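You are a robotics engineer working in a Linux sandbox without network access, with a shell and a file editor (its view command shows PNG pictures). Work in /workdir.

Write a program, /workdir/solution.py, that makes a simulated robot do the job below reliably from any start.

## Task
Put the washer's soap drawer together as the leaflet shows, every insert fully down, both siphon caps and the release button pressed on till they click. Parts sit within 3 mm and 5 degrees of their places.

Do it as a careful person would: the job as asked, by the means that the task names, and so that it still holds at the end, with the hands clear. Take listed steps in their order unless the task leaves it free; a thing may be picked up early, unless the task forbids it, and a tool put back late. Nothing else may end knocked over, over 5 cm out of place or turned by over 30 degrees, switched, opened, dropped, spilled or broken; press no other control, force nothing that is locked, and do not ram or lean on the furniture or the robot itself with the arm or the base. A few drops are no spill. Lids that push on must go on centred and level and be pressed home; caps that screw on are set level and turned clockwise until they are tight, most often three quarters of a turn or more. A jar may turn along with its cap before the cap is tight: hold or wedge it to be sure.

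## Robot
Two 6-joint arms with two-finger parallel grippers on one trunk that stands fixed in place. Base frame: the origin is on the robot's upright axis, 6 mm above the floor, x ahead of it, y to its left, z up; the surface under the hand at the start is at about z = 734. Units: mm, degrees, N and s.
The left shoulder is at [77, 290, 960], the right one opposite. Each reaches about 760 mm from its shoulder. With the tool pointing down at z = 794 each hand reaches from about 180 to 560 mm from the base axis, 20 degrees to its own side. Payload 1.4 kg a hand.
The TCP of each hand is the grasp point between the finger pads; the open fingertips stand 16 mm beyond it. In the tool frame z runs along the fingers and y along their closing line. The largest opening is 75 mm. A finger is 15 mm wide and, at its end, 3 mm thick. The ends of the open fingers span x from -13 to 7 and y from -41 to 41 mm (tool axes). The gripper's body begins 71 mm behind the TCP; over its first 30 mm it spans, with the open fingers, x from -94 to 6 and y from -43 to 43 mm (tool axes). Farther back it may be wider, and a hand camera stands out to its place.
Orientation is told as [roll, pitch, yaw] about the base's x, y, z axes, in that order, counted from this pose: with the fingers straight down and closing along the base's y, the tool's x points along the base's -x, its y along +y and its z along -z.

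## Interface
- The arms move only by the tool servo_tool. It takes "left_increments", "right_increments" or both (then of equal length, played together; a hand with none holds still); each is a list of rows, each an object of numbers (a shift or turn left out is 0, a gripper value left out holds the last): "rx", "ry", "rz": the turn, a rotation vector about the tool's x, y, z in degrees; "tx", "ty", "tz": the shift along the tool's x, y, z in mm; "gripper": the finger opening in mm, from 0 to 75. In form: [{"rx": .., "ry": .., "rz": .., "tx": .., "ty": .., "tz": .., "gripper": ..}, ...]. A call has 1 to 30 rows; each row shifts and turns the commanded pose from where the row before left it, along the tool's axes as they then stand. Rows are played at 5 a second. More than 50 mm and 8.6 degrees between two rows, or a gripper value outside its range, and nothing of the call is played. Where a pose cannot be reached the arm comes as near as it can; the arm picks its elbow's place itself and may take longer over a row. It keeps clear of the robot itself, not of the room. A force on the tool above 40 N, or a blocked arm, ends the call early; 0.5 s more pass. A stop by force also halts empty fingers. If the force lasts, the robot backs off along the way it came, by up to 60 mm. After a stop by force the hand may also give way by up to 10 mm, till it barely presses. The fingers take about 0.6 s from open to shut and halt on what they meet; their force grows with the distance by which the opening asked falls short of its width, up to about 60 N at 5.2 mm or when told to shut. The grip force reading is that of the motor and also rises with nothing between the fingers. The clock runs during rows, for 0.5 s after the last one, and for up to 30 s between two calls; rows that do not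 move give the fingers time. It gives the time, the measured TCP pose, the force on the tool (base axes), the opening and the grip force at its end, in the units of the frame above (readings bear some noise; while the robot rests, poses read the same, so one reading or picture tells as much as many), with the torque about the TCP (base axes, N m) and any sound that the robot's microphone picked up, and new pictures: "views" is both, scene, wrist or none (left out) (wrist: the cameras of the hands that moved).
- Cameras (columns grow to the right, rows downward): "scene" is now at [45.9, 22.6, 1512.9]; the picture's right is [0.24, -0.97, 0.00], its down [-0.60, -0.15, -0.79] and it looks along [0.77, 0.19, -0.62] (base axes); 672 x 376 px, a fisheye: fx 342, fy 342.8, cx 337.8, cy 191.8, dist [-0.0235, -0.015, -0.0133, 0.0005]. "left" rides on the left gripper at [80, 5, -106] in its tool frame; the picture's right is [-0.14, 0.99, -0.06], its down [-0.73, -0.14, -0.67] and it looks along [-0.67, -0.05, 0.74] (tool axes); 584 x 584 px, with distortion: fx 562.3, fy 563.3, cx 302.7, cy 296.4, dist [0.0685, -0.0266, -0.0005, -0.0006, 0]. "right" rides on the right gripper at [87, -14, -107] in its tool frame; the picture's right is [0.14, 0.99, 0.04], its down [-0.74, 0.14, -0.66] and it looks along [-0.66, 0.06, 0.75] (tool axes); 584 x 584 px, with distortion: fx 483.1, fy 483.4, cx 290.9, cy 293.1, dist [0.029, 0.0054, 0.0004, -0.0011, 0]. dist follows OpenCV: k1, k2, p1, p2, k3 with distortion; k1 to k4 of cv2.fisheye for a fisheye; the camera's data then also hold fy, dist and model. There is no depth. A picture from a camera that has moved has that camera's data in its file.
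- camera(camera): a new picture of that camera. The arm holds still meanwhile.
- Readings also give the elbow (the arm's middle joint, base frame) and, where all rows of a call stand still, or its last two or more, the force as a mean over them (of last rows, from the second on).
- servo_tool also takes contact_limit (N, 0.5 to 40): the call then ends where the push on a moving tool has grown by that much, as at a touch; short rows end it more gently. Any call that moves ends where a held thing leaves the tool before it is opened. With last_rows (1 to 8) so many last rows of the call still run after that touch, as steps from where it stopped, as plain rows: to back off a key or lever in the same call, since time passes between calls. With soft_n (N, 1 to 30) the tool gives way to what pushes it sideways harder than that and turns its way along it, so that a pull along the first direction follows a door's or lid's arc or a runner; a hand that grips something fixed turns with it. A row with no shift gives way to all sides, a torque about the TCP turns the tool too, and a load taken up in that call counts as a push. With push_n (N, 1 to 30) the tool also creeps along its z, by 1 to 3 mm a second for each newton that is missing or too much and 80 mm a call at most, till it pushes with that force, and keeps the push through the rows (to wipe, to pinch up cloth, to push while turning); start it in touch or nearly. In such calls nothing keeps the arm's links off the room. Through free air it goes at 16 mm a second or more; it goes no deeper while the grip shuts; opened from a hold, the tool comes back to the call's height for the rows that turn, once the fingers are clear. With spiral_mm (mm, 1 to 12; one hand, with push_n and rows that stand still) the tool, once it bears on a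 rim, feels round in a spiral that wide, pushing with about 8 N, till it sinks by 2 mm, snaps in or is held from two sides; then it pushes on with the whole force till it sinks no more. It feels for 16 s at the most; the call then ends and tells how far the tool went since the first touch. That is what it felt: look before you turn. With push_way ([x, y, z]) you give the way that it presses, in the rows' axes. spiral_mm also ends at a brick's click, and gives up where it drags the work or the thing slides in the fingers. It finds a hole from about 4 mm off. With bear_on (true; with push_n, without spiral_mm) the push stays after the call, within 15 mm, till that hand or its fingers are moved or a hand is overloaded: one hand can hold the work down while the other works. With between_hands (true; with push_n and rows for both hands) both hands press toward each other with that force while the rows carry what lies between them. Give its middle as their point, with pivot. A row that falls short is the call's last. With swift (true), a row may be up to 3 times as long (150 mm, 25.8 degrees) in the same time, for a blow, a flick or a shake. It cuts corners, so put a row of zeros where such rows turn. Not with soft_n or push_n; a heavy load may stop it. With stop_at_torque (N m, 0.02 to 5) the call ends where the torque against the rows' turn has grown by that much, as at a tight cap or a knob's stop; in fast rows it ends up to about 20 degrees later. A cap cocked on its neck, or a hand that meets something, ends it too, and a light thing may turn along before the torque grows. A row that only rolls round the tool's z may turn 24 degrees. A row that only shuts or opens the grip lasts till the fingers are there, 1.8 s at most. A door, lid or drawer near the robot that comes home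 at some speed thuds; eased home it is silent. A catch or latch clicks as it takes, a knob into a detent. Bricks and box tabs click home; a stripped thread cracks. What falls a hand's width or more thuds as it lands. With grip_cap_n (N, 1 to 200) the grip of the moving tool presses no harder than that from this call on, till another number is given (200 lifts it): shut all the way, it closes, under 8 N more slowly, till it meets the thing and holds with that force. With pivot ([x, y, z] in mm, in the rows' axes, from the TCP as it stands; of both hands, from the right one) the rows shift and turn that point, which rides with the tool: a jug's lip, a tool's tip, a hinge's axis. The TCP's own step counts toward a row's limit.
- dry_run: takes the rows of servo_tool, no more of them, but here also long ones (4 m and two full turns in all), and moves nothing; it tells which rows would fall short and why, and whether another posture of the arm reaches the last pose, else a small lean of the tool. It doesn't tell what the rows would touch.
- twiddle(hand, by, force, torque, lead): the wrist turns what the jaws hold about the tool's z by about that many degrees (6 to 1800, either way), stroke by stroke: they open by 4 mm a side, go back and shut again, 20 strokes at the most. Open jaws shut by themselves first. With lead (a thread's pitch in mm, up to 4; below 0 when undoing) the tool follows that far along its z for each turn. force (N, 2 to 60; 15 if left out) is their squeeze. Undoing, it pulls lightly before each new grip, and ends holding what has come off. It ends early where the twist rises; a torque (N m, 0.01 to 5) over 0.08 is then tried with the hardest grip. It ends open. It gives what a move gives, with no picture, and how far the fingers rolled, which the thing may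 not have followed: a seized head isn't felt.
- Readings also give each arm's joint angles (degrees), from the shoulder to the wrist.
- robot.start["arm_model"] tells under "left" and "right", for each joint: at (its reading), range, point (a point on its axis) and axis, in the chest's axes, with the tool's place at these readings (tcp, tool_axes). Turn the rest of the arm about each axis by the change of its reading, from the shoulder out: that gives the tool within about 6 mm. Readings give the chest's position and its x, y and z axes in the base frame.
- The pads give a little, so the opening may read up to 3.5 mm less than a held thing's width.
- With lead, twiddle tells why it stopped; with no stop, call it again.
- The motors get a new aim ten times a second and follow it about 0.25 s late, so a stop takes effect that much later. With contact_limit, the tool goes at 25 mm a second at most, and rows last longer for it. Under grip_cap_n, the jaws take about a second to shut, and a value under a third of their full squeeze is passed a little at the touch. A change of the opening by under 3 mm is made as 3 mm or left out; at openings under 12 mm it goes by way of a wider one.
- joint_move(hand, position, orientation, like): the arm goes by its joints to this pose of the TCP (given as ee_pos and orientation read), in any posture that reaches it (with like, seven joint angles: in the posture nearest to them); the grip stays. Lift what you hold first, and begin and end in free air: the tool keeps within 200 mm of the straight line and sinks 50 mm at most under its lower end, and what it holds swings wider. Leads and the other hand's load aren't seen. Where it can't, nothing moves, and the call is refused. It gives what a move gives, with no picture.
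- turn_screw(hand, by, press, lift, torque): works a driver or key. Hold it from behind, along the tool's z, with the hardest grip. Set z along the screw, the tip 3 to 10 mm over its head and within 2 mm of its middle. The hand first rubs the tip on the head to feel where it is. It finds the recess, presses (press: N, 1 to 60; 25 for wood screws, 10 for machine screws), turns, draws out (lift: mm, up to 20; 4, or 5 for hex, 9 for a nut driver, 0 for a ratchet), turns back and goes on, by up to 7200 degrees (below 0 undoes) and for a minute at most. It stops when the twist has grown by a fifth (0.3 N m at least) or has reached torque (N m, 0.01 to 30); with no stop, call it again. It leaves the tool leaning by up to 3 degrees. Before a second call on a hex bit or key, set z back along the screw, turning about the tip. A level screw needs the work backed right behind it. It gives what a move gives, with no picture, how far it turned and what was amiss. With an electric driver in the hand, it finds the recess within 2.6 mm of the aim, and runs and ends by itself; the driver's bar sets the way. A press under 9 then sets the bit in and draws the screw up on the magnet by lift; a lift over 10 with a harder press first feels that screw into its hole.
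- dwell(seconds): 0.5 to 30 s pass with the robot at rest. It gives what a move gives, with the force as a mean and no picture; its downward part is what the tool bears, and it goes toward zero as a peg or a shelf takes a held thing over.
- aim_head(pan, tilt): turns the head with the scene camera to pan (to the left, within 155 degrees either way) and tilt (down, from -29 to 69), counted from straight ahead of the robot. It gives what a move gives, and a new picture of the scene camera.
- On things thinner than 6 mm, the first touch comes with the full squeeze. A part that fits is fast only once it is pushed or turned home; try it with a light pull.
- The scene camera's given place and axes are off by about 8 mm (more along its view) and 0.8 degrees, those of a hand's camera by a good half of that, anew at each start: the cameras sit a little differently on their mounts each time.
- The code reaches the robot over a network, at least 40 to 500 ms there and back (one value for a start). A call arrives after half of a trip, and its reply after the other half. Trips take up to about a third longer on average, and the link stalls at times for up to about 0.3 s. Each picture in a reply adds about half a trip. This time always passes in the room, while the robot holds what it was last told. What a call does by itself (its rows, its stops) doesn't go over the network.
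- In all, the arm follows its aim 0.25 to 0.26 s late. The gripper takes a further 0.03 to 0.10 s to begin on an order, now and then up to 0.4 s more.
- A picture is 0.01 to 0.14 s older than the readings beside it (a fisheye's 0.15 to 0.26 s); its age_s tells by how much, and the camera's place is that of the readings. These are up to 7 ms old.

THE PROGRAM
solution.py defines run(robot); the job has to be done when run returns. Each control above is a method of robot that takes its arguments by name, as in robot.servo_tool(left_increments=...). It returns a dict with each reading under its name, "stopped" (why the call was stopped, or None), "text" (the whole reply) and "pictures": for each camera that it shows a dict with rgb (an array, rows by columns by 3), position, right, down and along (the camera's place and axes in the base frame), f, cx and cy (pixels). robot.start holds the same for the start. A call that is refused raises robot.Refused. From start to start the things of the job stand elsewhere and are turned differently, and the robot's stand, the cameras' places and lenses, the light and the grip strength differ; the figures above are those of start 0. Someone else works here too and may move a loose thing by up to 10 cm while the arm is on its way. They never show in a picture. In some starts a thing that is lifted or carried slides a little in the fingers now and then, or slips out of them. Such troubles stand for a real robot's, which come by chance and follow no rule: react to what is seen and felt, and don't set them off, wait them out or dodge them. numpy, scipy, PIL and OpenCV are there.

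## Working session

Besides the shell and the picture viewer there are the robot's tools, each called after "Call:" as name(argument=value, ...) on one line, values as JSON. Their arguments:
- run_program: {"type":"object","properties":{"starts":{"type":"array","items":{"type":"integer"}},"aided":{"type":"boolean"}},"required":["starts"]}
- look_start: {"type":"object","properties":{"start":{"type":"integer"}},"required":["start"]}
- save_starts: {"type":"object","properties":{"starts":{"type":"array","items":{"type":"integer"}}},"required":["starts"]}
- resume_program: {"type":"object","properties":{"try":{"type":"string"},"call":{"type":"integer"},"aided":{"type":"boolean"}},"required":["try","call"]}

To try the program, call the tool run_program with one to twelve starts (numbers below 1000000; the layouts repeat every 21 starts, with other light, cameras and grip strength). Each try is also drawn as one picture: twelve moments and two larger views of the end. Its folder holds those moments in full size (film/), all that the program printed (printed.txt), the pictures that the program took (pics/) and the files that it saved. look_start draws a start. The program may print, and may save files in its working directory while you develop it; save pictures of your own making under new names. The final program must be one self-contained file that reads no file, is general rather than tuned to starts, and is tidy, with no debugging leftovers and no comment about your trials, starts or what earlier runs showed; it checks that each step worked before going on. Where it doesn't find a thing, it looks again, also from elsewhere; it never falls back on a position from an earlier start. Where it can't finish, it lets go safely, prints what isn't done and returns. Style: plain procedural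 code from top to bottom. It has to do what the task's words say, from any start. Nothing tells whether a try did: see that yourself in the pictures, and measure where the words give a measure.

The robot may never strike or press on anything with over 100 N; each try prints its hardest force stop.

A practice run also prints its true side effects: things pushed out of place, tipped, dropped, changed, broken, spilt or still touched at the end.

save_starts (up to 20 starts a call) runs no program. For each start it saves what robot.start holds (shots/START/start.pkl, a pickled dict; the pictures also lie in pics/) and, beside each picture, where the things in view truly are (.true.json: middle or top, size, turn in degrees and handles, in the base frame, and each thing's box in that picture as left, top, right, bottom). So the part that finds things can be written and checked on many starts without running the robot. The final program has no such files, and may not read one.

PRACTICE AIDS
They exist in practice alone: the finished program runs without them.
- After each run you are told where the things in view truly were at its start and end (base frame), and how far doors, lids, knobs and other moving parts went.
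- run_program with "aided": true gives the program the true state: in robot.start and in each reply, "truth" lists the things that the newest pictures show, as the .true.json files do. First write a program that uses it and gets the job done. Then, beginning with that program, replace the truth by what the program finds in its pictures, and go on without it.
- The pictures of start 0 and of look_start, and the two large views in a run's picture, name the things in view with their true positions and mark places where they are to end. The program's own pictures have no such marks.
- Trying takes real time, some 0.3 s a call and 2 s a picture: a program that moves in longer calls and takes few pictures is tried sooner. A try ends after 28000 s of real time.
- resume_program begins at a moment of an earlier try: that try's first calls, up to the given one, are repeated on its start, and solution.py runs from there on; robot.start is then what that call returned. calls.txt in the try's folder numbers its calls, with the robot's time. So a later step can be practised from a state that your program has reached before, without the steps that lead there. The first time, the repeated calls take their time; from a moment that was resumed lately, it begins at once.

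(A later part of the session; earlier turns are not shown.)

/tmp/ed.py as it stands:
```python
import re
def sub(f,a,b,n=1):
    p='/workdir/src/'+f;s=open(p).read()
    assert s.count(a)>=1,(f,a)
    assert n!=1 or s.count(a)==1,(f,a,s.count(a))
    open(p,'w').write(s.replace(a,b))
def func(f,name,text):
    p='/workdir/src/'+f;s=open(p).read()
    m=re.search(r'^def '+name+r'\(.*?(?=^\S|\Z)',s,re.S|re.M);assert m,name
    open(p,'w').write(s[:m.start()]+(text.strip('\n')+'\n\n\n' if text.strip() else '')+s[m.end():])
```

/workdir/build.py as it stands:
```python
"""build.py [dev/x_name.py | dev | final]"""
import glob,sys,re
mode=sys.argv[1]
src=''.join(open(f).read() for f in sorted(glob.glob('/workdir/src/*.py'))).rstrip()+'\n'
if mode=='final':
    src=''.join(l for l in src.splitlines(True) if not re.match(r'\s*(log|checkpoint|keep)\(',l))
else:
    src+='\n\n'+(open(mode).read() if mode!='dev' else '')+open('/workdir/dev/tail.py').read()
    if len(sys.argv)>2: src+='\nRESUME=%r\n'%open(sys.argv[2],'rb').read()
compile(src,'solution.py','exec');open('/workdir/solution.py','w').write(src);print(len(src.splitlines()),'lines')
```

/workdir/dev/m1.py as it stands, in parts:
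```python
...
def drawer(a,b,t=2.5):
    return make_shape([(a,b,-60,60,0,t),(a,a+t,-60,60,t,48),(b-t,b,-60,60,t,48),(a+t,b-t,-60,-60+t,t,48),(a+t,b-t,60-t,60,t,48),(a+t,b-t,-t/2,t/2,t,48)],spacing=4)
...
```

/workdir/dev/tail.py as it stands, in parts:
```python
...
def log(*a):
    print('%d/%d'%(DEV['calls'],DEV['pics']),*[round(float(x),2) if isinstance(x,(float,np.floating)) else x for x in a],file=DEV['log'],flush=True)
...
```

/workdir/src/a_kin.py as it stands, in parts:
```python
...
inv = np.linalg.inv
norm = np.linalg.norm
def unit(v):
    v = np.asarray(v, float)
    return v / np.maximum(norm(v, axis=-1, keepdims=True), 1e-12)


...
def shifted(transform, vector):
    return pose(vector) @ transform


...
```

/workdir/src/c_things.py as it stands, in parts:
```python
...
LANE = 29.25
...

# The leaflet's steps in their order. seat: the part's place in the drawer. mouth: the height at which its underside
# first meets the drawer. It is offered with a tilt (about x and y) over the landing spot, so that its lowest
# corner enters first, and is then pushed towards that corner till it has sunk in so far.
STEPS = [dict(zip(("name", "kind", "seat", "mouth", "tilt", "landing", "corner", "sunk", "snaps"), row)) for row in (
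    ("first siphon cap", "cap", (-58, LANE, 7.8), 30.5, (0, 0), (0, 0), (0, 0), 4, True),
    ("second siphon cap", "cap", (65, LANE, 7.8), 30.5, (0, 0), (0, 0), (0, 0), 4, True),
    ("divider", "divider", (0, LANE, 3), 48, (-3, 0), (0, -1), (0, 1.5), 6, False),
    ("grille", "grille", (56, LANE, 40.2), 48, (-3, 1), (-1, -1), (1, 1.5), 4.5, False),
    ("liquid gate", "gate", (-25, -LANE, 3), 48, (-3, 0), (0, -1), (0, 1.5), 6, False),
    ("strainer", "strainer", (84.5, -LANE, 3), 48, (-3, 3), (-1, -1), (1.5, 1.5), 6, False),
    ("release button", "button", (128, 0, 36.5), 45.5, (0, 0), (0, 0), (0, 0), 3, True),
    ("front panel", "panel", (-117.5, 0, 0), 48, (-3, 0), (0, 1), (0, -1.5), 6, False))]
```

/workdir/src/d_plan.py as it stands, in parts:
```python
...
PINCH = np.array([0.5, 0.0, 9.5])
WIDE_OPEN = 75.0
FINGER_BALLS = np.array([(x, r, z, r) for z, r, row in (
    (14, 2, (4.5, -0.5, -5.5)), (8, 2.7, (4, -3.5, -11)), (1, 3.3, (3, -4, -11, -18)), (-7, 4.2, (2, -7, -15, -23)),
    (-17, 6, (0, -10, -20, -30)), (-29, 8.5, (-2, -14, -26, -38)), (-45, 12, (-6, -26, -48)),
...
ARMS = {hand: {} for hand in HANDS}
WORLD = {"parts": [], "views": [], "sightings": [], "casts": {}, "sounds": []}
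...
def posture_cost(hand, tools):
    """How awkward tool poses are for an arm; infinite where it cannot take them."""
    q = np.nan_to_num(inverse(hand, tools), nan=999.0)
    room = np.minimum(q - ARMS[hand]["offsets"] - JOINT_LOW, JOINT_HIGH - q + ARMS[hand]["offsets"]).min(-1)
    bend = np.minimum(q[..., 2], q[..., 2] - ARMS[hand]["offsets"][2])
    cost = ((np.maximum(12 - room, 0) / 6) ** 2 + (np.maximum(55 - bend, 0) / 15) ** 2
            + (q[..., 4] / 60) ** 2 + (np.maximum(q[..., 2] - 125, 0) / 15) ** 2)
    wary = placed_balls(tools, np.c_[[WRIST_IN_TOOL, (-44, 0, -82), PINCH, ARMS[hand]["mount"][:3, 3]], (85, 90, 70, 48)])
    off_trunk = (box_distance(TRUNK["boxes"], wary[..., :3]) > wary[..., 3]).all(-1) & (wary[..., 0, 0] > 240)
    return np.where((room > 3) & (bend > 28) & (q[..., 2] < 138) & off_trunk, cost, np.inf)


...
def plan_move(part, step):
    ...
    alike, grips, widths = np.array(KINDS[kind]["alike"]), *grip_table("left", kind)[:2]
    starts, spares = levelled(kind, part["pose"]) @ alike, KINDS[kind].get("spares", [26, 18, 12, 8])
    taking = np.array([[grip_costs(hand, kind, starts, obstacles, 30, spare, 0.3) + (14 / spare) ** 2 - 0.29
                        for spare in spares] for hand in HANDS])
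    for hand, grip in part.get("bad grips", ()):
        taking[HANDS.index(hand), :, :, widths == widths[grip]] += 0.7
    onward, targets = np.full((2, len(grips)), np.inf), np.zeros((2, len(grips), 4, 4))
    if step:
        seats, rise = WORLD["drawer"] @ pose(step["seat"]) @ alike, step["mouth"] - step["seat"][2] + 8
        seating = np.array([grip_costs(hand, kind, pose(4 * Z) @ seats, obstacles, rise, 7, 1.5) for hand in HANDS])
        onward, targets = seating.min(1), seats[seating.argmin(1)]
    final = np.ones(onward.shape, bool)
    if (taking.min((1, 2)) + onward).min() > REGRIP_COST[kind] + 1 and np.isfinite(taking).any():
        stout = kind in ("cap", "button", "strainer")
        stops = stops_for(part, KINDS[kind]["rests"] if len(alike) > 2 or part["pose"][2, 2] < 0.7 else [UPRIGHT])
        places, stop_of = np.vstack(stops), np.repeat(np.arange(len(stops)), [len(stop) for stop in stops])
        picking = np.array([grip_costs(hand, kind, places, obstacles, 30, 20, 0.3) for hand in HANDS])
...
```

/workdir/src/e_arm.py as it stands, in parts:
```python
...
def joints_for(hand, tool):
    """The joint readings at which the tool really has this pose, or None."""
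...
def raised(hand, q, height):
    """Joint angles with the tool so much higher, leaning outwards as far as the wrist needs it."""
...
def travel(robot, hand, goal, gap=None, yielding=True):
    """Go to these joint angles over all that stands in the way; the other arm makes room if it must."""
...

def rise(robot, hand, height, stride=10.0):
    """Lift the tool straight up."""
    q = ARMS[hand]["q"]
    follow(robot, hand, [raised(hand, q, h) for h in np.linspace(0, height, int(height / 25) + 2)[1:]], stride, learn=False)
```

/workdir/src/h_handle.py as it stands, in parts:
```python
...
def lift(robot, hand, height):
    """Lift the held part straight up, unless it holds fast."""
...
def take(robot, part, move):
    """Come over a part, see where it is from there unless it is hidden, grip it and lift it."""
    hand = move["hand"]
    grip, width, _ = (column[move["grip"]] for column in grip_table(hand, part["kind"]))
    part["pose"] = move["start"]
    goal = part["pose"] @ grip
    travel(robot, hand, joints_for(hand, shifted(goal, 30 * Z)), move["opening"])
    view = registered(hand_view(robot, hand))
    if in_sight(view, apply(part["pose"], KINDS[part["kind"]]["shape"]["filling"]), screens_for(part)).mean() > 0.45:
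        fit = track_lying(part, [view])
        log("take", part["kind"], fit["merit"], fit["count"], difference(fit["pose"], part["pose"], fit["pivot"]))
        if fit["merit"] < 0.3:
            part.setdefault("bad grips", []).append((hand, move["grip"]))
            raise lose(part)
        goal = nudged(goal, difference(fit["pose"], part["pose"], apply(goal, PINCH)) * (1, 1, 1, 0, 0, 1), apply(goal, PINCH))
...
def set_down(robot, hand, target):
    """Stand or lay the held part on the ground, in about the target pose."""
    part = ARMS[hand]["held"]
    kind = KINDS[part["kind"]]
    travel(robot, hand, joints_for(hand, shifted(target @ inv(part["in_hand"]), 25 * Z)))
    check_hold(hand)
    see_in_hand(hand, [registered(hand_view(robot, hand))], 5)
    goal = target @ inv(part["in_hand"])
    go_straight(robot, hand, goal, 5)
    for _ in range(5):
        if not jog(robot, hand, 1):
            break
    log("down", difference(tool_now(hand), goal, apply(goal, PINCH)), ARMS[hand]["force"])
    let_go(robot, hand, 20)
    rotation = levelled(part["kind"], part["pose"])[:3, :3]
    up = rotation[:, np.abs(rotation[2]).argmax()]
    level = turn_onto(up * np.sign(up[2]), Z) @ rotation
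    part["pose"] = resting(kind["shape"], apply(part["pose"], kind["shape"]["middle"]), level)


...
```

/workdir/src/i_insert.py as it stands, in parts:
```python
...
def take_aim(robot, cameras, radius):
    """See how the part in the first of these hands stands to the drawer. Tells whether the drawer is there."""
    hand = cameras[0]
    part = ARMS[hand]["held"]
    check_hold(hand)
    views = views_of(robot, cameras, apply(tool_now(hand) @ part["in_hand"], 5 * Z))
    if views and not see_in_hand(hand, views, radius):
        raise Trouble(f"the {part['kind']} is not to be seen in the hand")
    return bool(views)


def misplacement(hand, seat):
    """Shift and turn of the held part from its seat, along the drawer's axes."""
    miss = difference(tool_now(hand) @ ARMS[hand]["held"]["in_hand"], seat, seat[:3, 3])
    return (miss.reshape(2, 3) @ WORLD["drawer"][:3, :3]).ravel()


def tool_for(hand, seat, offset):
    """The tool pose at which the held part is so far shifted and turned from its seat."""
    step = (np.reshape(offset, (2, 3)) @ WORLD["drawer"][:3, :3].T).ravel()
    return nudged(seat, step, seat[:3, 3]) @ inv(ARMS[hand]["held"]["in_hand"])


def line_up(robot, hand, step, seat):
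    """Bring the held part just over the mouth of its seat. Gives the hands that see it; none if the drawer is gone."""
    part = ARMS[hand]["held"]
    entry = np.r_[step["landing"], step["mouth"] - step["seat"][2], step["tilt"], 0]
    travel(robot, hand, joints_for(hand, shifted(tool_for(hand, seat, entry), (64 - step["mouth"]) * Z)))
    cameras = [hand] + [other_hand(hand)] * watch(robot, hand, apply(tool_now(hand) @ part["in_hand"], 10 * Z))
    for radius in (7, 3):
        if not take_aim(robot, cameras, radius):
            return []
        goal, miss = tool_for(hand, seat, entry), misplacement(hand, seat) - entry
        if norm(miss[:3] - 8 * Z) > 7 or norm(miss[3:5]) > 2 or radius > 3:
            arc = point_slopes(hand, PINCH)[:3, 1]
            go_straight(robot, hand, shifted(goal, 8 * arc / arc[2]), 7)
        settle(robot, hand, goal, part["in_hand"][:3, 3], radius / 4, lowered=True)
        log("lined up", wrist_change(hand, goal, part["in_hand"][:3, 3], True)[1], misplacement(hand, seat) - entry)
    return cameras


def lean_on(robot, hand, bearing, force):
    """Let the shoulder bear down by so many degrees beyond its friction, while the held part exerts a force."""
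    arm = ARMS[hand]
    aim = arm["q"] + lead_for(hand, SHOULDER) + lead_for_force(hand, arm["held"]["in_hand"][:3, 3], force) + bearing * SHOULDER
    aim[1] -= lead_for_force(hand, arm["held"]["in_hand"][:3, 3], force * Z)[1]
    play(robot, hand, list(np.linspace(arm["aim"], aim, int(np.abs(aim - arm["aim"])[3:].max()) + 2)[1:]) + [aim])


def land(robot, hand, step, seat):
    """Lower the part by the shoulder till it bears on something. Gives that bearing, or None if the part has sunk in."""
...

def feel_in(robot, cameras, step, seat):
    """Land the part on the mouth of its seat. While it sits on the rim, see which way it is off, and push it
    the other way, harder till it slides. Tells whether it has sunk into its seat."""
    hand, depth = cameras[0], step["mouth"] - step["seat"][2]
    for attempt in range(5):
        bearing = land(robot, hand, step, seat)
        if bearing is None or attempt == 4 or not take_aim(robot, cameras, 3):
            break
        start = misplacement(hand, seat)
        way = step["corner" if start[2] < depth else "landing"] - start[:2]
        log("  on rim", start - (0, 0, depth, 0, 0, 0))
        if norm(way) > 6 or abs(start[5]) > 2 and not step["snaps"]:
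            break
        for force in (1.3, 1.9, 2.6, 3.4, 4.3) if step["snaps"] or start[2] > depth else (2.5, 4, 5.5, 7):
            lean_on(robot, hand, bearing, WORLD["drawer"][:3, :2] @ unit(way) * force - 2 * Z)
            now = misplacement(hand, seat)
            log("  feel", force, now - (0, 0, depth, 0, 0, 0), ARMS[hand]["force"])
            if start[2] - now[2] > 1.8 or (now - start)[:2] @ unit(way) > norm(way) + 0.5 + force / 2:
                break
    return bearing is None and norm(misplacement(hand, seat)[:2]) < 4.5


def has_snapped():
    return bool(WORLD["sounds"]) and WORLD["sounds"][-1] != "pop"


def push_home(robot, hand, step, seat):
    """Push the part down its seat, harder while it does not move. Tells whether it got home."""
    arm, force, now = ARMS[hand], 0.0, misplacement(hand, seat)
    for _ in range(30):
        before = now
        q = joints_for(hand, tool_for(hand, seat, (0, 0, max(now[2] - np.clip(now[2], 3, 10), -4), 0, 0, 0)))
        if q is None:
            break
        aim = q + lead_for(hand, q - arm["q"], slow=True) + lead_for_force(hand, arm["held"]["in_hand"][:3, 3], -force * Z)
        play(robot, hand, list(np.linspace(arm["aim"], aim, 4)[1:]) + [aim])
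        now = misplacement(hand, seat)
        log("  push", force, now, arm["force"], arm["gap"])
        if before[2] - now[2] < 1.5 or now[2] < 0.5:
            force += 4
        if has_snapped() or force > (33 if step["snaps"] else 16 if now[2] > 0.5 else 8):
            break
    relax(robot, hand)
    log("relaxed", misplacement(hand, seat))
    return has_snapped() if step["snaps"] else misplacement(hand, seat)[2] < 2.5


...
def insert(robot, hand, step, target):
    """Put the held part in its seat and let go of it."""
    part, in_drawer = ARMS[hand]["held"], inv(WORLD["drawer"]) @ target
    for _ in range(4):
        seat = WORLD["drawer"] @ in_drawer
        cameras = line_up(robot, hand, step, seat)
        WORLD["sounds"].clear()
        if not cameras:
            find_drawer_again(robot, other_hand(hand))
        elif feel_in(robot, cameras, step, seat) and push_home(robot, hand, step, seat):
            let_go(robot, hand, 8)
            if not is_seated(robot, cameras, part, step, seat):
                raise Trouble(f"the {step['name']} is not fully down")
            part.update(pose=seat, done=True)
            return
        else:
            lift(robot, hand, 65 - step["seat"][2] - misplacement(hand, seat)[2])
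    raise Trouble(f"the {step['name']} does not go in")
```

```bash
cd /workdir && python - <<'E'
exec(open('dev/ed.py').read())
s=open('src/c_things.py').read()
i=s.index("# The leaflet's steps")
s=s[:i]+'''# The leaflet's steps in their order. seat: the part's place in the drawer. mouth: the height at which its underside
# first meets the drawer. It is offered with a tilt over the landing spot, so that its lowest corner enters first,
# and is then pushed towards one guide after the other till it has sunk in so far.
STEPS = [dict(zip(("name", "kind", "seat", "mouth", "tilt", "landing", "guides", "sunk", "snaps"), row)) for row in (
    ("first siphon cap", "cap", (-58, LANE, 7.8), 30.5, (0, 0, 0), (0, 0), [(0, 0)], 4, True),
    ("second siphon cap", "cap", (65, LANE, 7.8), 30.5, (0, 0, 0), (0, 0), [(0, 0)], 4, True),
    ("divider", "divider", (0, LANE, 3.7), 48, (3, 0, 0), (0, 2), [(0, -1.5)], 6, False),
    ("grille", "grille", (56, LANE, 40.2), 48, (3, 1, 0), (-1, 2), [(1, -1.5)], 4.5, False),
    ("liquid gate", "gate", (-25, -LANE, 3.7), 48, (3, 0, 0), (0, 2), [(0, -1.5)], 6, False),
    ("strainer", "strainer", (84.5, -LANE, 3), 48, (3, 3, 0), (-1, 2), [(1.5, -1.5)], 6, False),
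    ("release button", "button", (128, 0, 36.5), 45.5, (0, 0, 0), (0, 0), [(0, 0)], 3, True),
    ("front panel", "panel", (-117.5, 0, 0.8), 48, (5, 0, 0.4), (-2.8, -12), [(1.5, -12), (4, 3), (0, 2)], 7, False))]


'''
open('src/c_things.py','w').write(s)
sub('d_plan.py','(np.maximum(55 - bend, 0) / 15) ** 2','(np.maximum(60 - bend, 0) / 14) ** 2')
sub('d_plan.py','(bend > 28)','(bend > 32)')
sub('d_plan.py','step["mouth"] - step["seat"][2] + 8','OVER_DRAWER - step["seat"][2]')
sub('d_plan.py','WIDE_OPEN = 75.0\n','WIDE_OPEN = 75.0\nOVER_DRAWER = 64.0\n')
sub('i_insert.py','''step["tilt"], 0]
    travel(robot, hand, joints_for(hand, shifted(tool_for(hand, seat, entry), (64 - step["mouth"]) * Z)))''','''step["tilt"]]
    come_over(robot, hand, tool_for(hand, seat, entry), OVER_DRAWER - step["mouth"])''')
sub('i_insert.py','65 - step["seat"][2]','OVER_DRAWER - step["seat"][2]')
sub('h_handle.py','''    travel(robot, hand, joints_for(hand, shifted(goal, 30 * Z)), move["opening"])''','''    come_over(robot, hand, goal, 30, move["opening"])''')
sub('h_handle.py','''    travel(robot, hand, joints_for(hand, shifted(target @ inv(part["in_hand"]), 25 * Z)))''','''    come_over(robot, hand, target @ inv(part["in_hand"]), 25)''')
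sub('e_arm.py','''def rise(robot''','''def come_over(robot, hand, goal, height, gap=None):
    """Travel to so high above a tool pose, leaning if it is not to be reached otherwise."""
    high, low = joints_for(hand, shifted(goal, height * Z)), joints_for(hand, goal)
    travel(robot, hand, raised(hand, low, height) if high is None and low is not None else high, gap)


def rise(robot''')
func('i_insert.py','feel_in','''
def feel_in(robot, cameras, step, seat):
    """Land the part on the mouth of its seat. While it sits on the rim, see where it is, and push it the way
    it has to go, harder till it slides. Tells whether it has sunk into its seat."""
    hand, depth, guides = cameras[0], step["mouth"] - step["seat"][2], list(step["guides"])
    for looks_left in range(3 + len(guides), -1, -1):
        bearing = land(robot, hand, step, seat)
        if bearing is None or not looks_left or not take_aim(robot, cameras, 3):
            break
        start = misplacement(hand, seat)
        entered = start[2] < depth and not step["snaps"]
        way = (guides[0] if entered else step["landing"]) - start[:2]
        guides = guides[1:] or guides if entered else guides
        log("  on rim", start - (0, 0, depth, 0, 0, 0))
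        if norm(way) > 7 + norm(step["landing"]) * 1.3 or abs(start[5]) > 2.5 and not step["snaps"]:
            break
        for force in (2.5, 3.7, 4.9, 6.1) if entered else (1.3, 1.9, 2.6, 3.4, 4.3):
            lean_on(robot, hand, bearing, WORLD["drawer"][:3, :2] @ unit(way) * force - 2 * Z)
            now = misplacement(hand, seat)
            log("  feel", force, now - (0, 0, depth, 0, 0, 0), ARMS[hand]["force"])
            if start[2] - now[2] > 2.5 or (now - start)[:2] @ unit(way) > norm(way) + 0.5 + force / 2:
                break
    return bearing is None and norm(misplacement(hand, seat)[:2]) < 4.5
''')
sub('i_insert.py','def push_home(robot, hand, step, seat):','def push_home(robot, cameras, step, seat):')
sub('i_insert.py','''    arm, force, now = ARMS[hand], 0.0, misplacement(hand, seat)
''','''    hand = cameras[0]
    arm, force, now = ARMS[hand], 0.0, misplacement(hand, seat)
''')
sub('i_insert.py','''    return has_snapped() if step["snaps"] else misplacement(hand, seat)[2] < 2.5''','''    if not step["snaps"] and misplacement(hand, seat)[2] > 2:
        take_aim(robot, cameras, 3)
    return has_snapped() if step["snaps"] else misplacement(hand, seat)[2] < 2.5''')
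sub('i_insert.py','push_home(robot, hand, step, seat):\n            let_go','push_home(robot, cameras, step, seat):\n            let_go')
E
python dev/p1.py 0 1 2 3 4 5 6 7 8 9 10 11 12 13 14 15 16 17 18 19 20 | grep -E "==|\||NONE|c[4-9]\.|c[1-9][0-9]"
```

```text
== 0
   cap l c11.7 w16 o34  +0> +0 e84 | l c6.4 w16 o42 -45>+40 e76 | l c0.8 w16 o42 -10>-10 e65 15.2s
   cap r c11.0 w16 o42 -10>-10 e124 | l c7.3 w16 o42 -45>+35 e91 | r c1.5 w16 o42 -20>-20 e81 15.4s
   panel l c8.4 w14 o23  -5> -5 e92 | l c2.4 w14 o23  -0> +0 e72 1.1s
== 2
   cap l c13.5 w16 o28  -5> -5 e121 | r c7.7 w16 o42 -45>+35 e84 | l c1.9 w16 o42 -25>-25 e65 10.6s
== 3
   cap r c11.4 w16 o42 -25>-25 e120 | l c6.0 w16 o42 -45>+40 e84 | l c0.7 w16 o42  -5> -5 e63 15.3s
   cap r c9.0 w16 o42 -45>+35 e63 | r c1.5 w16 o42 -20>-20 e75 8.3s
   panel l c8.5 w14 o23 -10>-10 e99 | l c2.4 w14 o23  +0> +0 e73 1.0s
== 4
   cap l c11.7 w16 o34 -48>+35 e77 | l c1.8 w16 o42 -20>-20 e58 5.8s
   cap r c18.7 w16 o42 -45>+35 e108 | r c8.2 w16 o42 -45>+35 e61 | r c1.5 w16 o42 -20>-20 e76 12.1s
   button l c10.2 w20 o46 -46>+30 e67 | r c0.9 w20 o46  +0> +0 e85 7.0s
   panel l c8.9 w14 o23  +0> +0 e103 | l c2.9 w14 o23 -15>-15 e71 0.9s
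== 7
   cap r c11.2 w16 o34 -46>+35 e84 | r c1.4 w16 o42 -15>-15 e61 6.3s
   cap r c6.7 w16 o34 -49>+35 e84 | r c1.1 w16 o42  -0> +0 e78 6.8s
   divider r c4.5 w3 o29 -45>-45 e113 0.1s
   gate r c4.8 w3 o15 -30>-30 e107 0.1s
   panel l c9.6 w14 o23  +0> +0 e117 | r c3.6 w14 o23 -20>-20 e60 0.9s
== 8
   cap r c25.5 w16 o24 -35>-40 e116 | l c7.2 w16 o42 -45>+35 e73 | r c1.4 w16 o42 -20>-20 e64 8.1s
   gate l c5.8 w3 o29 -50>-50 e56 0.1s
   panel l c10.5 w14 o23 -25>-25 e110 | r c3.8 w14 o23 -25>-25 e65 0.8s
== 9
   cap r c11.0 w16 o42 -20>-20 e126 | l c6.5 w16 o42 -45>+35 e61 | r c0.7 w16 o42  -5> -5 e63 14.9s
== 10
   cap l c13.3 w16 o42 -37>+40 e78 | r c1.5 w16 o42 -20>-20 e62 7.7s
   cap r c7.1 w16 o42 -39>+45 e128 | r c1.1 w16 o42  +0> +0 e69 7.4s
   button r c15.2 w20 o46 +30>-50 e136 | r c7.3 w20 o46 +30>-50 e119 | r c0.7 w20 o46  -0> +0 e102 14.1s
   panel l c8.7 w14 o23  +0> +0 e110 | l c2.7 w14 o23 -10>-10 e66 0.9s
== 12
   cap r c7.2 w16 o42 -45>+35 e85 | l c1.5 w16 o42 -20>-20 e62 6.4s
== 13
   cap l c18.1 w28 o54 -50> -5 e115 | r c8.0 w16 o42 -45>+35 e62 | r c2.1 w16 o42 -25>-25 e59 9.3s
   cap r c11.5 w16 o42 -20>-20 e121 | l c7.1 w16 o42 -45>+35 e62 | r c1.2 w16 o42  +0> +0 e61 9.3s
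   divider l c4.3 w3 o29 -40>-40 e58 0.1s
== 15
   cap r c11.5 w16 o42 -24>-25 e82 | r c7.4 w16 o42 -45>+35 e63 | r c1.5 w16 o42 -20>-20 e63 10.5s
   panel l c8.7 w14 o23  -5> -5 e106 | l c2.7 w14 o23 -10>-10 e66 0.8s
== 16
   cap l c16.6 w16 o34 -24>-25 e79 | l c7.3 w16 o42 -45>+35 e78 | l c1.5 w16 o42 -20>-20 e64 12.7s
   cap r c12.5 w16 o42 -31>-30 e122 | l c7.1 w16 o42 -45>+35 e61 | r c1.2 w16 o42  -5> -5 e62 13.0s
== 17
   cap l c14.0 w16 o34  +0> +0 e131 | r c7.8 w16 o42 -45>+35 e61 | r c2.0 w16 o42 -25>-25 e61 8.5s
   cap l c11.1 w16 o42 -15>-15 e59 | l c7.2 w16 o42 -45>+35 e78 | r c1.5 w16 o42 -20>-20 e73 8.6s
== 20
   cap r c12.2 w16 o42 -30>-30 e88 | r c7.4 w16 o42 -45>+35 e61 | r c1.6 w16 o42 -20>-20 e59 9.1s
```

```bash
cd /workdir && cat > dev/x_c.py <<'E'
STEPS[:]=[STEPS[i] for i in (7,2,3,4,5)]
_insert=insert
def insert(robot,hand,step,target):
    while step.setdefault('n',0)<(5 if step['kind']=='panel' else 2):
        step['n']+=1
        cameras=line_up(robot,hand,step,target);c=DEV['calls']
        ok=feel_in(robot,cameras,step,target)
        log('TRIAL',step['kind'],ok,DEV['calls']-c)
        if ok: push_home(robot,cameras,step,target)
        lift(robot,hand,OVER_DRAWER-step['seat'][2]-misplacement(hand,target)[2]+15)
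    _insert(robot,hand,step,target)
E
python build.py dev/x_c.py
```

```text
1972 lines
```

Call:
run_program(starts=[0,1,4,7,8], aided=true)

```text
start 0: the program ran to its end; ended at 1963 s after 1473 calls; force stops 0; side effects: drawer gate is still touched; picture: runs/018_start0/film.png
truly, at the start (base frame, mm): grey divider middle [515.0, 223.0, 776.0], turned -86.0 degrees; green liquid gate middle [420.0, 195.0, 776.0], turned -105.0 degrees; yellow strainer middle [394.0, -291.0, 776.0], turned 13.0 degrees; blue grille middle [547.0, -324.0, 757.0], turned 18.0 degrees; front panel middle [520.0, 337.0, 778.0], turned 139.0 degrees; blue siphon cap middle [489.0, 191.0, 753.0], turned 123.0 degrees; blue siphon cap middle [555.0, -238.0, 753.0], turned -161.0 degrees; orange release button middle [466.0, -212.0, 752.0], turned -131.0 degrees; soap drawer middle [450.0, -14.0, 769.0], turned -86.0 degrees; drawer work board middle [489.0, 0.0, 746.0], turned -86.0 degrees
truly, at the end (base frame, mm): grey divider middle [476.0, -1.0, 780.0], turned -86.0 degrees; green liquid gate middle [414.0, 20.0, 823.0], turned -83.0 degrees; yellow strainer middle [392.0, -291.0, 776.0], turned 13.0 degrees; blue grille middle [479.0, -57.0, 797.0], turned 94.0 degrees; front panel middle [439.0, 118.0, 779.0], turned -86.0 degrees; blue siphon cap middle [484.0, 189.0, 753.0], turned -162.0 degrees; soap drawer middle [447.0, -15.0, 769.0], turned -86.0 degrees; drawer work board middle [487.0, 0.0, 746.0], turned -86.0 degrees; soap drawer leaflet middle [753.0, -112.0, 866.0], turned -81.0 degrees
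^^^^^^^^^^^^^^
  File "solution.py", line 1758, in feel_in
    bearing = land(robot, hand, step, seat)
  File "solution.py", line 1741, in land
    lean_on(robot, hand, bearing, -2 * Z * (now[2] < depth + 2.5))
    ~~~~~~~^^^^^^^^^^^^^^^^^^^^^^^^^^^^^^^^^^^^^^^^^^^^^^^^^^^^^^^
  File "solution.py", line 1733, in lean_on
    play(robot, hand, list(np.linspace(arm["aim"], aim, int(np.abs(aim - arm["aim"])[3:].max()) + 2)[1:]) + [aim])
    ~~~~^^^^^^^^^^^^^^^^^^^^^^^^^^^^^^^^^^^^^^^^^^^^^^^^^^^^^^^^^^^^^^^^^^^^^^^^^^^^^^^^^^^^^^^^^^^^^^^^^^^^^^^^^^
  File "solution.py", line 784, in play
    reply = robot.servo_tool(**{hand + "_increments": rows[first:first + 30]})
  File "solution.py", line 1949, in call
    if DEV['calls']>3500 or time.time()-DEV['t0']>3600: raise SystemError('budget')
                                                        ^^^^^^^^^^^^^^^^^^^^^^^^^^^
SystemError: budget

calls 1473 pics 361 sim 1963 real 3603 wait 3325

start 1: the program ran to its end; ended at 1944 s after 1528 calls; force stops 0; side effects: none; picture: runs/018_start1/film.png
truly, at the start (base frame, mm): grey divider middle [454.0, 224.0, 775.0], turned 97.0 degrees; green liquid gate middle [558.0, 236.0, 775.0], turned 97.0 degrees; yellow strainer middle [426.0, -277.0, 769.0], turned 109.0 degrees; blue grille middle [627.0, -194.0, 755.0], turned 32.0 degrees; front panel middle [444.0, 279.0, 777.0], turned -46.0 degrees; blue siphon cap middle [658.0, 280.0, 740.0], turned -6.0 degrees; blue siphon cap middle [558.0, -153.0, 752.0], turned 157.0 degrees
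truly, at the end (base frame, mm): grey divider middle [534.0, 15.0, 779.0], turned 97.0 degrees; green liquid gate middle [473.0, 34.0, 779.0], turned 97.0 degrees; yellow strainer middle [486.0, -75.0, 779.0], turned 97.0 degrees; blue grille middle [541.0, -40.0, 795.0], turned 97.0 degrees; front panel middle [491.0, 132.0, 778.0], turned -83.0 degrees; blue siphon cap middle [558.0, -153.0, 752.0], turned 157.0 degrees; orange release button middle [519.0, -164.0, 751.0], turned 38.0 degrees
The soap drawer is put together.
calls 1528 pics 405 sim 1944 real 3470 wait 3170

start 4: the program ran to its end; ended at 1020 s after 552 calls; force stops 0; side effects: none; picture: runs/018_start4/film.png
truly, at the start (base frame, mm): grey divider middle [482.0, 218.0, 781.0], turned 96.0 degrees; green liquid gate middle [572.0, 171.0, 781.0], turned 78.0 degrees; yellow strainer middle [409.0, -362.0, 781.0], turned 179.0 degrees; blue grille middle [500.0, -276.0, 762.0], turned 2.0 degrees; front panel middle [494.0, 264.0, 783.0], turned 101.0 degrees; blue siphon cap middle [661.0, 224.0, 758.0], turned 101.0 degrees; blue siphon cap middle [646.0, -205.0, 752.0], turned 8.0 degrees; orange release button middle [359.0, -307.0, 748.0], turned 92.0 degrees; soap drawer middle [484.0, -35.0, 774.0], turned -96.0 degrees; drawer work board middle [525.0, -28.0, 751.0], turned -96.0 degrees
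truly, at the end (base frame, mm): grey divider middle [329.0, 200.0, 740.0], turned -173.0 degrees; green liquid gate middle [572.0, 171.0, 781.0], turned 78.0 degrees; yellow strainer middle [409.0, -362.0, 781.0], turned 179.0 degrees; blue grille middle [500.0, -276.0, 762.0], turned 2.0 degrees; front panel middle [311.0, 26.0, 749.0], turned -22.0 degrees; orange release button middle [359.0, -307.0, 748.0], turned 92.0 degrees
Stopped because the front panel could not be brought to its place. Not done: front panel, divider, grille, liquid gate, strainer.
calls 552 pics 79 sim 1019 real 1025 wait 901

start 7: the program ran to its end; ended at 2680 s after 1760 calls; force stops 0; side effects: drawer sieve is still touched; picture: runs/018_start7/film.png
truly, at the start (base frame, mm): grey divider middle [575.0, 63.0, 785.0], turned 100.0 degrees; green liquid gate middle [466.0, 88.0, 785.0], turned 88.0 degrees; yellow strainer middle [444.0, -522.0, 773.0], turned 137.0 degrees; blue grille middle [546.0, -421.0, 766.0], turned 177.0 degrees; front panel middle [447.0, 183.0, 787.0], turned 21.0 degrees; blue siphon cap middle [632.0, -245.0, 762.0], turned -94.0 degrees; blue siphon cap middle [522.0, -324.0, 762.0], turned 169.0 degrees; orange release button middle [436.0, -451.0, 761.0], turned -101.0 degrees; soap drawer middle [482.0, -144.0, 778.0], turned -92.0 degrees; drawer work board middle [523.0, -135.0, 755.0], turned -92.0 degrees
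truly, at the end (base frame, mm): grey divider middle [512.0, -135.0, 789.0], turned 88.0 degrees; green liquid gate middle [454.0, -108.0, 789.0], turned -92.0 degrees; yellow strainer middle [450.0, -218.0, 790.0], turned 88.0 degrees; blue grille middle [510.0, -190.0, 806.0], turned -92.0 degrees; front panel middle [487.0, -13.0, 788.0], turned -92.0 degrees; blue siphon cap middle [633.0, -245.0, 762.0], turned -93.0 degrees; blue siphon cap middle [522.0, -324.0, 762.0], turned 169.0 degrees; orange release button middle [436.0, -452.0, 761.0], turned -101.0 degrees; soap drawer middle [482.0, -145.0, 778.0], turned -92.0 degrees; drawer work board middle [523.0, -135.0, 755.0], turned -92.0 degrees; soap drawer leaflet middle [794.0, -173.0, 875.0], turned -87.0 degrees
                           ~~~~~~~~~^^^^^^^^^^^^^^^^^^^^^^^^^^^^
  File "solution.py", line 1801, in push_home
    take_aim(robot, cameras, 3)
    ~~~~~~~~^^^^^^^^^^^^^^^^^^^
  File "solution.py", line 1692, in take_aim
    views = views_of(robot, cameras, apply(tool_now(hand) @ part["in_hand"], 5 * Z))
  File "solution.py", line 1684, in views_of
    return [view for view in [hand_view(robot, camera) for camera in cameras] if shows_drawer(view, point)]
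                              ~~~~~~~~~^^^^^^^^^^^^^^^
  File "solution.py", line 992, in hand_view
    view = make_view(robot.camera(camera=hand)["pictures"][hand])
                     ~~~~~~~~~~~~^^^^^^^^^^^^^
  File "solution.py", line 1949, in call
    if DEV['calls']>3500 or time.time()-DEV['t0']>3600: raise SystemError('budget')
                                                        ^^^^^^^^^^^^^^^^^^^^^^^^^^^
SystemError: budget

calls 1760 pics 347 sim 2679 real 3602 wait 3289

start 8: the program ran to its end; ended at 1171 s after 681 calls; force stops 0; side effects: drawer front is still touched; picture: runs/018_start8/film.png
truly, at the start (base frame, mm): grey divider middle [500.0, 60.0, 774.0], turned -84.0 degrees; green liquid gate middle [620.0, 56.0, 774.0], turned 75.0 degrees; yellow strainer middle [416.0, -393.0, 774.0], turned 28.0 degrees; blue grille middle [603.0, -509.0, 755.0], turned -6.0 degrees; front panel middle [594.0, 153.0, 776.0], turned 61.0 degrees; blue siphon cap middle [725.0, -189.0, 739.0], turned 24.0 degrees; orange release button middle [415.0, -452.0, 750.0], turned 21.0 degrees; soap drawer middle [515.0, -190.0, 767.0], turned -96.0 degrees; drawer work board middle [556.0, -183.0, 744.0], turned -96.0 degrees
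truly, at the end (base frame, mm): green liquid gate middle [621.0, 56.0, 774.0], turned 75.0 degrees; yellow strainer middle [416.0, -393.0, 774.0], turned 28.0 degrees; blue grille middle [604.0, -510.0, 755.0], turned -6.0 degrees; front panel middle [530.0, -71.0, 827.0], turned -98.0 degrees; blue siphon cap middle [725.0, -189.0, 739.0], turned 24.0 degrees; orange release button middle [415.0, -452.0, 750.0], turned 21.0 degrees; soap drawer middle [516.0, -191.0, 767.0], turned -96.0 degrees; drawer work board middle [557.0, -183.0, 744.0], turned -96.0 degrees; soap drawer leaflet middle [828.0, -242.0, 864.0], turned -98.0 degrees
Stopped because the left arm was stopped: out of reach. Not done: front panel, divider, grille, liquid gate, strainer.
The left hand is not clear: the left arm was stopped: out of reach.
The right hand is not clear: the right arm was stopped: out of reach.
calls 681 pics 169 sim 1171 real 1588 wait 1405
```

```bash
cd /workdir; for s in 0 1 4 7 8; do echo == $s; grep -E "TRIAL|TROUBLE|RESULT|!!|PLAN" runs/018_start$s/log.txt | cut -c1-110 | head -48; done
```

```text
== 0
31/14 PLAN front panel panel left 8.4 False 23.0 [-5, -5] [519.8 333.3 746.5] [284.9 -44.9 734.3]
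55/17 PLAN front panel panel left 2.37 True 23.0 [0, 0] [278.1 -42.1 734.7] [440.9 111.1 747.1]
94/26 TRIAL panel True 14
134/34 TRIAL panel True 15
176/42 TRIAL panel True 15
212/50 TRIAL panel True 16
248/58 TRIAL panel True 16
307/68 RESULT front panel 0.62 [-0.1  0.   0.5  0.3  0.2  0. ] []
309/69 PLAN divider divider left 1.15 True 29.0 [-20, -20] [515.  217.8 747.2] [476.5  -4.6 750. ]
349/76 TRIAL divider True 13
382/80 TRIAL divider True 5
430/86 RESULT divider 0.67 [ 0.2 -0.1 -0.   0.1  0.2 -0. ] []
432/87 PLAN grille grille right 0.59 True 38.0 [-10, -10] [ 541.8 -329.7  746.4] [479.6 -60.6 786.5]
434/88 TROUBLE the grille is not where it should be
443/92 PLAN grille grille right 1.38 True 38.0 [-10, -10] [ 546.6 -296.6  747.3] [479.6 -60.6 786.5]
467/99 TRIAL grille True 7
500/109 TRIAL grille True 17
537/119 RESULT grille 0.78 [ 0.2  0.1 -0.2 -0.1  0.2  0.1] []
539/120 PLAN liquid gate gate left 0.19 True 29.0 [-5, -5] [420.7 191.4 746.7] [416.7  17.1 750. ]
600/133 TRIAL gate False 35
651/145 TRIAL gate False 35
836/193 TROUBLE the liquid gate does not go in
848/195 PLAN liquid gate gate left 0.19 True 29.0 [-5, -5] [421.  303.2 746.5] [416.7  17.1 750. ]
1032/242 TROUBLE the liquid gate does not go in
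1044/244 PLAN liquid gate gate left 0.19 True 29.0 [-5, -5] [420.6 303.2 746.2] [416.7  17.1 750. ]
1212/289 TROUBLE the liquid gate does not go in
1224/291 PLAN liquid gate gate left 0.19 True 29.0 [-5, -5] [421.2 303.6 746.4] [416.7  17.1 750. ]
1388/340 TROUBLE the liquid gate does not go in
1403/342 PLAN liquid gate gate left 0.19 True 29.0 [-5, -5] [416.1 303.1 746.3] [416.7  17.1 750. ]
== 1
31/14 PLAN front panel panel left 2.61 True 23.0 [-10, -10] [443.4 280.  742.1] [490.5 130.2 742.9]
72/25 TRIAL panel True 19
105/33 TRIAL panel True 15
136/41 TRIAL panel True 14
172/49 TRIAL panel True 16
210/59 TRIAL panel True 13
267/73 RESULT front panel 0.64 [-0.7  0.   0.6 -0.1  0.1  0.1] []
269/74 PLAN divider divider left 2.22 True 29.0 [-30, -30] [451.1 227.9 743. ] [535.9  18.  745.8]
289/79 TRIAL divider True 3
314/83 TRIAL divider True 3
350/89 RESULT divider 0.72 [-0.  -0.5 -0.1 -0.1  0.2 -0. ] []
352/90 PLAN grille grille right 6.28 True 38.0 [-40, -40] [ 632.6 -186.5  742.9] [543.8 -37.5 782.3]
393/101 TRIAL grille True 19
423/109 TRIAL grille True 13
456/117 RESULT grille 0.75 [ 0.3 -0.3 -0.2 -0.   0.2  0.1] []
459/118 PLAN liquid gate gate left 0.64 True 29.0 [-15, -15] [555.3 242.4 742.2] [474.5  34.5 745.8]
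514/131 TRIAL gate False 33
549/139 TRIAL gate True 19
736/189 TROUBLE the liquid gate does not go in
752/191 PLAN liquid gate gate left 0.64 True 29.0 [-15, -15] [336.6  -1.2 729.9] [474.5  34.5 745.8]
918/240 TROUBLE the liquid gate does not go in
934/242 PLAN liquid gate gate left 0.64 True 29.0 [-15, -15] [337.1  -3.5 730. ] [474.5  34.5 745.8]
1082/291 TROUBLE the liquid gate does not go in
1101/293 PLAN liquid gate gate left 0.64 True 29.0 [-15, -15] [334.4   1.8 730.1] [474.5  34.5 745.8]
1268/342 TROUBLE the liquid gate does not go in
1281/344 PLAN liquid gate gate left 0.64 True 29.0 [-15, -15] [333.9   0.2 731.5] [474.5  34.5 745.8]
1428/383 RESULT liquid gate 0.74 [ 0.3 -0.2  0.9 -0.7  0.  -0.8] []
1430/384 PLAN strainer strainer right 0.88 True 30.0 [-24, -10] [ 440.3 -273.8  733.9] [489.9 -73.9 745.1]
1457/391 TRIAL strainer True 7
1485/397 TRIAL strainer True 8
1526/405 RESULT strainer 0.55 [ 0.  -0.2  0.3  0.3  0.2 -0.1] []
== 4
31/14 PLAN front panel panel left 9.03 False 23.0 [-5, -5] [503.7 251.9 750.3] [313.9  13.5 737.7]
73/17 PLAN front panel panel left 2.99 True 23.0 [-15, -15] [310.7  23.1 737.5] [501.   76.8 750.5]
88/18 TROUBLE the fingers missed the panel
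92/20 PLAN front panel divider left 10.02 False 29.0 [-5, -5] [490.8 202.2 750.1] [380.  300.  737.7]
123/24 PLAN front panel divider left 10.0 False 29.0 [0, 0] [377.8 297.2 738.3] [350.  180.  737.7]
156/28 PLAN front panel divider left 23.39 False 75.0 [0, 0] [350.2 177.4 738.5] [374.3 272.  739.2]
186/32 PLAN front panel divider left 21.63 False 75.0 [0, 0] [369.8 271.  740.2] [334.3 162.  739.2]
216/36 PLAN front panel divider left 22.12 False 75.0 [0, 0] [334.5 160.7 739.5] [374.3 272.  739.2]
248/40 PLAN front panel divider left 21.78 False 75.0 [0, 0] [369.6 272.6 740. ] [334.3 162.  739.2]
277/44 PLAN front panel divider left 21.97 False 75.0 [0, 0] [334.2 162.3 739.7] [374.3 272.  739.2]
296/46 !! stopped in row 1 (left hand): the held thing left the tool; the commanded pose is now the measured o
296/46 TROUBLE the left arm was stopped: stopped in row 1 (left hand): the held thing left the tool; the comma
296/46 TROUBLE the divider is not where it should be
309/51 PLAN front panel divider left 21.2 False 75.0 [0, 0] [369.1 271.2 740.6] [309.  190.  739.2]
341/55 PLAN front panel divider left 22.04 False 75.0 [0, 0] [309.1 191.8 739.6] [349.  300.  739.2]
375/59 PLAN front panel divider left 21.38 False 75.0 [0, 0] [344.8 300.  740.2] [309.  190.  739.2]
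408/63 PLAN front panel divider left 22.01 False 75.0 [0, 0] [310.  189.8 739.6] [349.  300.  739.2]
451/67 PLAN front panel divider left 21.61 False 75.0 [0, 0] [348.  302.5 740. ] [309.  190.  739.2]
490/71 PLAN front panel divider left 21.85 False 75.0 [0, 0] [315.6 188.6 739.8] [349.  300.  739.2]
511/72 !! stopped in row 12 (left hand): the held thing left the tool; the commanded pose is now the measured 
511/72 TROUBLE the left arm was stopped: stopped in row 12 (left hand): the held thing left the tool; the comm
511/72 TROUBLE the divider is not where it should be
524/77 PLAN front panel divider left 21.31 False 75.0 [0, 0] [339.5 296.4 740.4] [309.  190.  739.2]
== 7
31/14 PLAN front panel panel left 9.5 False 23.0 [0, 0] [451.8 178.  751.5] [314.9  -4.9 741.6]
65/17 PLAN front panel panel right 3.5 True 23.0 [-20, -20] [317.2  -4.7 740.6] [484.3 -21.2 754.4]
101/24 TRIAL panel False 7
137/34 TRIAL panel True 19
164/42 TRIAL panel False 6
182/48 TRIAL panel False 7
198/52 TRIAL panel False 2
262/68 TROUBLE the front panel does not go in
287/70 PLAN front panel panel left 3.98 True 23.0 [-25, -25] [332.9  20.7 735.2] [484.3 -21.2 754.4]
371/87 TROUBLE the front panel does not go in
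384/89 PLAN front panel panel right 3.61 True 23.0 [-20, -20] [ 286.5 -137.6  741.3] [484.3 -21.2 754.4]
461/106 TROUBLE the front panel does not go in
477/108 PLAN front panel panel left 3.98 True 23.0 [-25, -25] [301.9  10.3 739.6] [484.3 -21.2 754.4]
593/135 RESULT front panel 0.65 [ 0.1 -0.3  0.5 -0.3  0.3  0.3] []
595/136 PLAN divider divider right 4.98 True 29.0 [-45, -45] [573.8  56.7 753.9] [ 507.8 -140.   757.3]
639/147 TRIAL divider True 24
662/151 TRIAL divider True 3
703/157 RESULT divider 0.65 [-0.2 -0.2 -0.1  0.2 -0.2 -0.1] []
705/158 PLAN grille grille right 0.74 True 38.0 [-10, -10] [ 538.5 -426.8  754. ] [ 505.  -196.   793.8]
737/165 TRIAL grille True 8
763/171 TRIAL grille True 9
793/179 RESULT grille 0.71 [-0.1 -0.2 -0.1  0.   0.1 -0.1] []
795/180 PLAN liquid gate gate right 2.63 True 29.0 [-30, -30] [464.2  81.9 754.1] [ 450.6 -112.2  757.3]
848/193 TRIAL gate False 31
892/205 TRIAL gate False 32
1071/253 TROUBLE the liquid gate does not go in
1087/255 PLAN liquid gate gate left 46.81 False 75.0 [0, 0] [340.8 144.6 744.1] [349.5 163.  743.1]
1115/258 PLAN liquid gate gate right 23.84 False 50.0 [-40, 50] [346.3 161.7 744.1] [ 330.  -140.   741.6]
1149/261 PLAN liquid gate gate left 24.69 False 50.0 [-40, 50] [ 332.2 -146.6  743.5] [320.    0.  741.6]
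1182/264 PLAN liquid gate gate left 24.75 False 50.0 [-40, 50] [313.3  -6.9 744. ] [320.    0.  741.6]
1216/267 PLAN liquid gate gate left 24.73 False 50.0 [-40, 50] [316.9  -8.5 744. ] [320.    0.  741.6]
1251/270 PLAN liquid gate gate left 24.88 False 50.0 [-40, 50] [316.9  -6.4 743.9] [320.    0.  741.6]
1284/273 PLAN liquid gate gate left 24.93 False 50.0 [-40, 50] [316.4  -7.4 743.9] [320.    0.  741.6]
1317/276 PLAN liquid gate gate left 24.85 False 50.0 [-40, 50] [314.1  -7.7 743.9] [320.    0.  741.6]
1352/279 PLAN liquid gate gate left 24.86 False 50.0 [-40, 50] [312.9  -7.  743.9] [320.    0.  741.6]
1385/282 PLAN liquid gate gate left 24.99 False 50.0 [-40, 50] [314.9  -7.2 743.8] [320.    0.  741.6]
1420/285 PLAN liquid gate gate left 24.84 False 50.0 [-40, 50] [314.7  -8.2 744. ] [320.    0.  741.6]
1450/288 PLAN liquid gate gate left 24.51 False 50.0 [-40, 50] [313.6  -6.3 744.2] [320.    0.  741.6]
1484/291 PLAN liquid gate gate left 24.3 False 50.0 [-40, 50] [316.9  -6.5 744.4] [320.    0.  741.6]
1518/294 PLAN liquid gate gate left 19.7 True 50.0 [30, -60] [310.9  -3.4 745.6] [ 450.6 -112.2  757.3]
1604/313 RESULT liquid gate 0.58 [ 0.2  0.1  0.1 -0.1  0.1  0. ] []
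1606/314 PLAN strainer strainer right 0.22 True 30.0 [0, 0] [ 434.7 -526.7  741.5] [ 445.2 -221.5  756.6]
1641/325 TRIAL strainer True 16
1650/327 TROUBLE the strainer is not to be seen in the hand
1670/329 PLAN strainer strainer right 0.22 True 30.0 [0, 0] [ 328.6 -127.8  741.3] [ 445.2 -221.5  756.6]
1696/336 TRIAL strainer True 6
1705/338 TROUBLE the strainer is not to be seen in the hand
1727/340 PLAN strainer strainer right 0.22 True 30.0 [0, 0] [ 328.8 -128.7  741.2] [ 445.2 -221.5  756.6]
== 8
31/14 PLAN front panel panel left 10.07 False 23.0 [-25, -25] [589.4 145.4 748.7] [ 336.1 -136.5  736.6]
53/17 PLAN front panel panel right 3.61 True 23.0 [-20, -20] [ 335.5 -134.8  737.2] [519.  -72.8 749.4]
87/26 TRIAL panel True 11
112/32 TRIAL panel False 2
128/36 TRIAL panel False 2
186/52 TRIAL panel False 45
202/56 TRIAL panel False 2
312/84 TROUBLE the front panel does not go in
325/86 PLAN front panel panel left 6.18 True 23.0 [-35, -35] [330.7 147.  736.5] [519.  -72.8 749.4]
415/103 TROUBLE the front panel does not go in
428/105 PLAN front panel panel right 3.61 True 23.0 [-21, -20] [ 326.1 -131.9  736.6] [519.  -72.8 749.4]
498/122 TROUBLE the front panel does not go in
511/124 PLAN front panel panel left 6.17 True 23.0 [-35, -35] [330.9 147.7 736.3] [519.  -72.8 749.4]
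675/169 TROUBLE the left arm was stopped: out of reach
676/169 TROUBLE the left arm was stopped: out of reach
677/169 TROUBLE the left arm was stopped: out of reach
678/169 TROUBLE the left arm was stopped: out of reach
679/169 TROUBLE the left arm was stopped: out of reach
```

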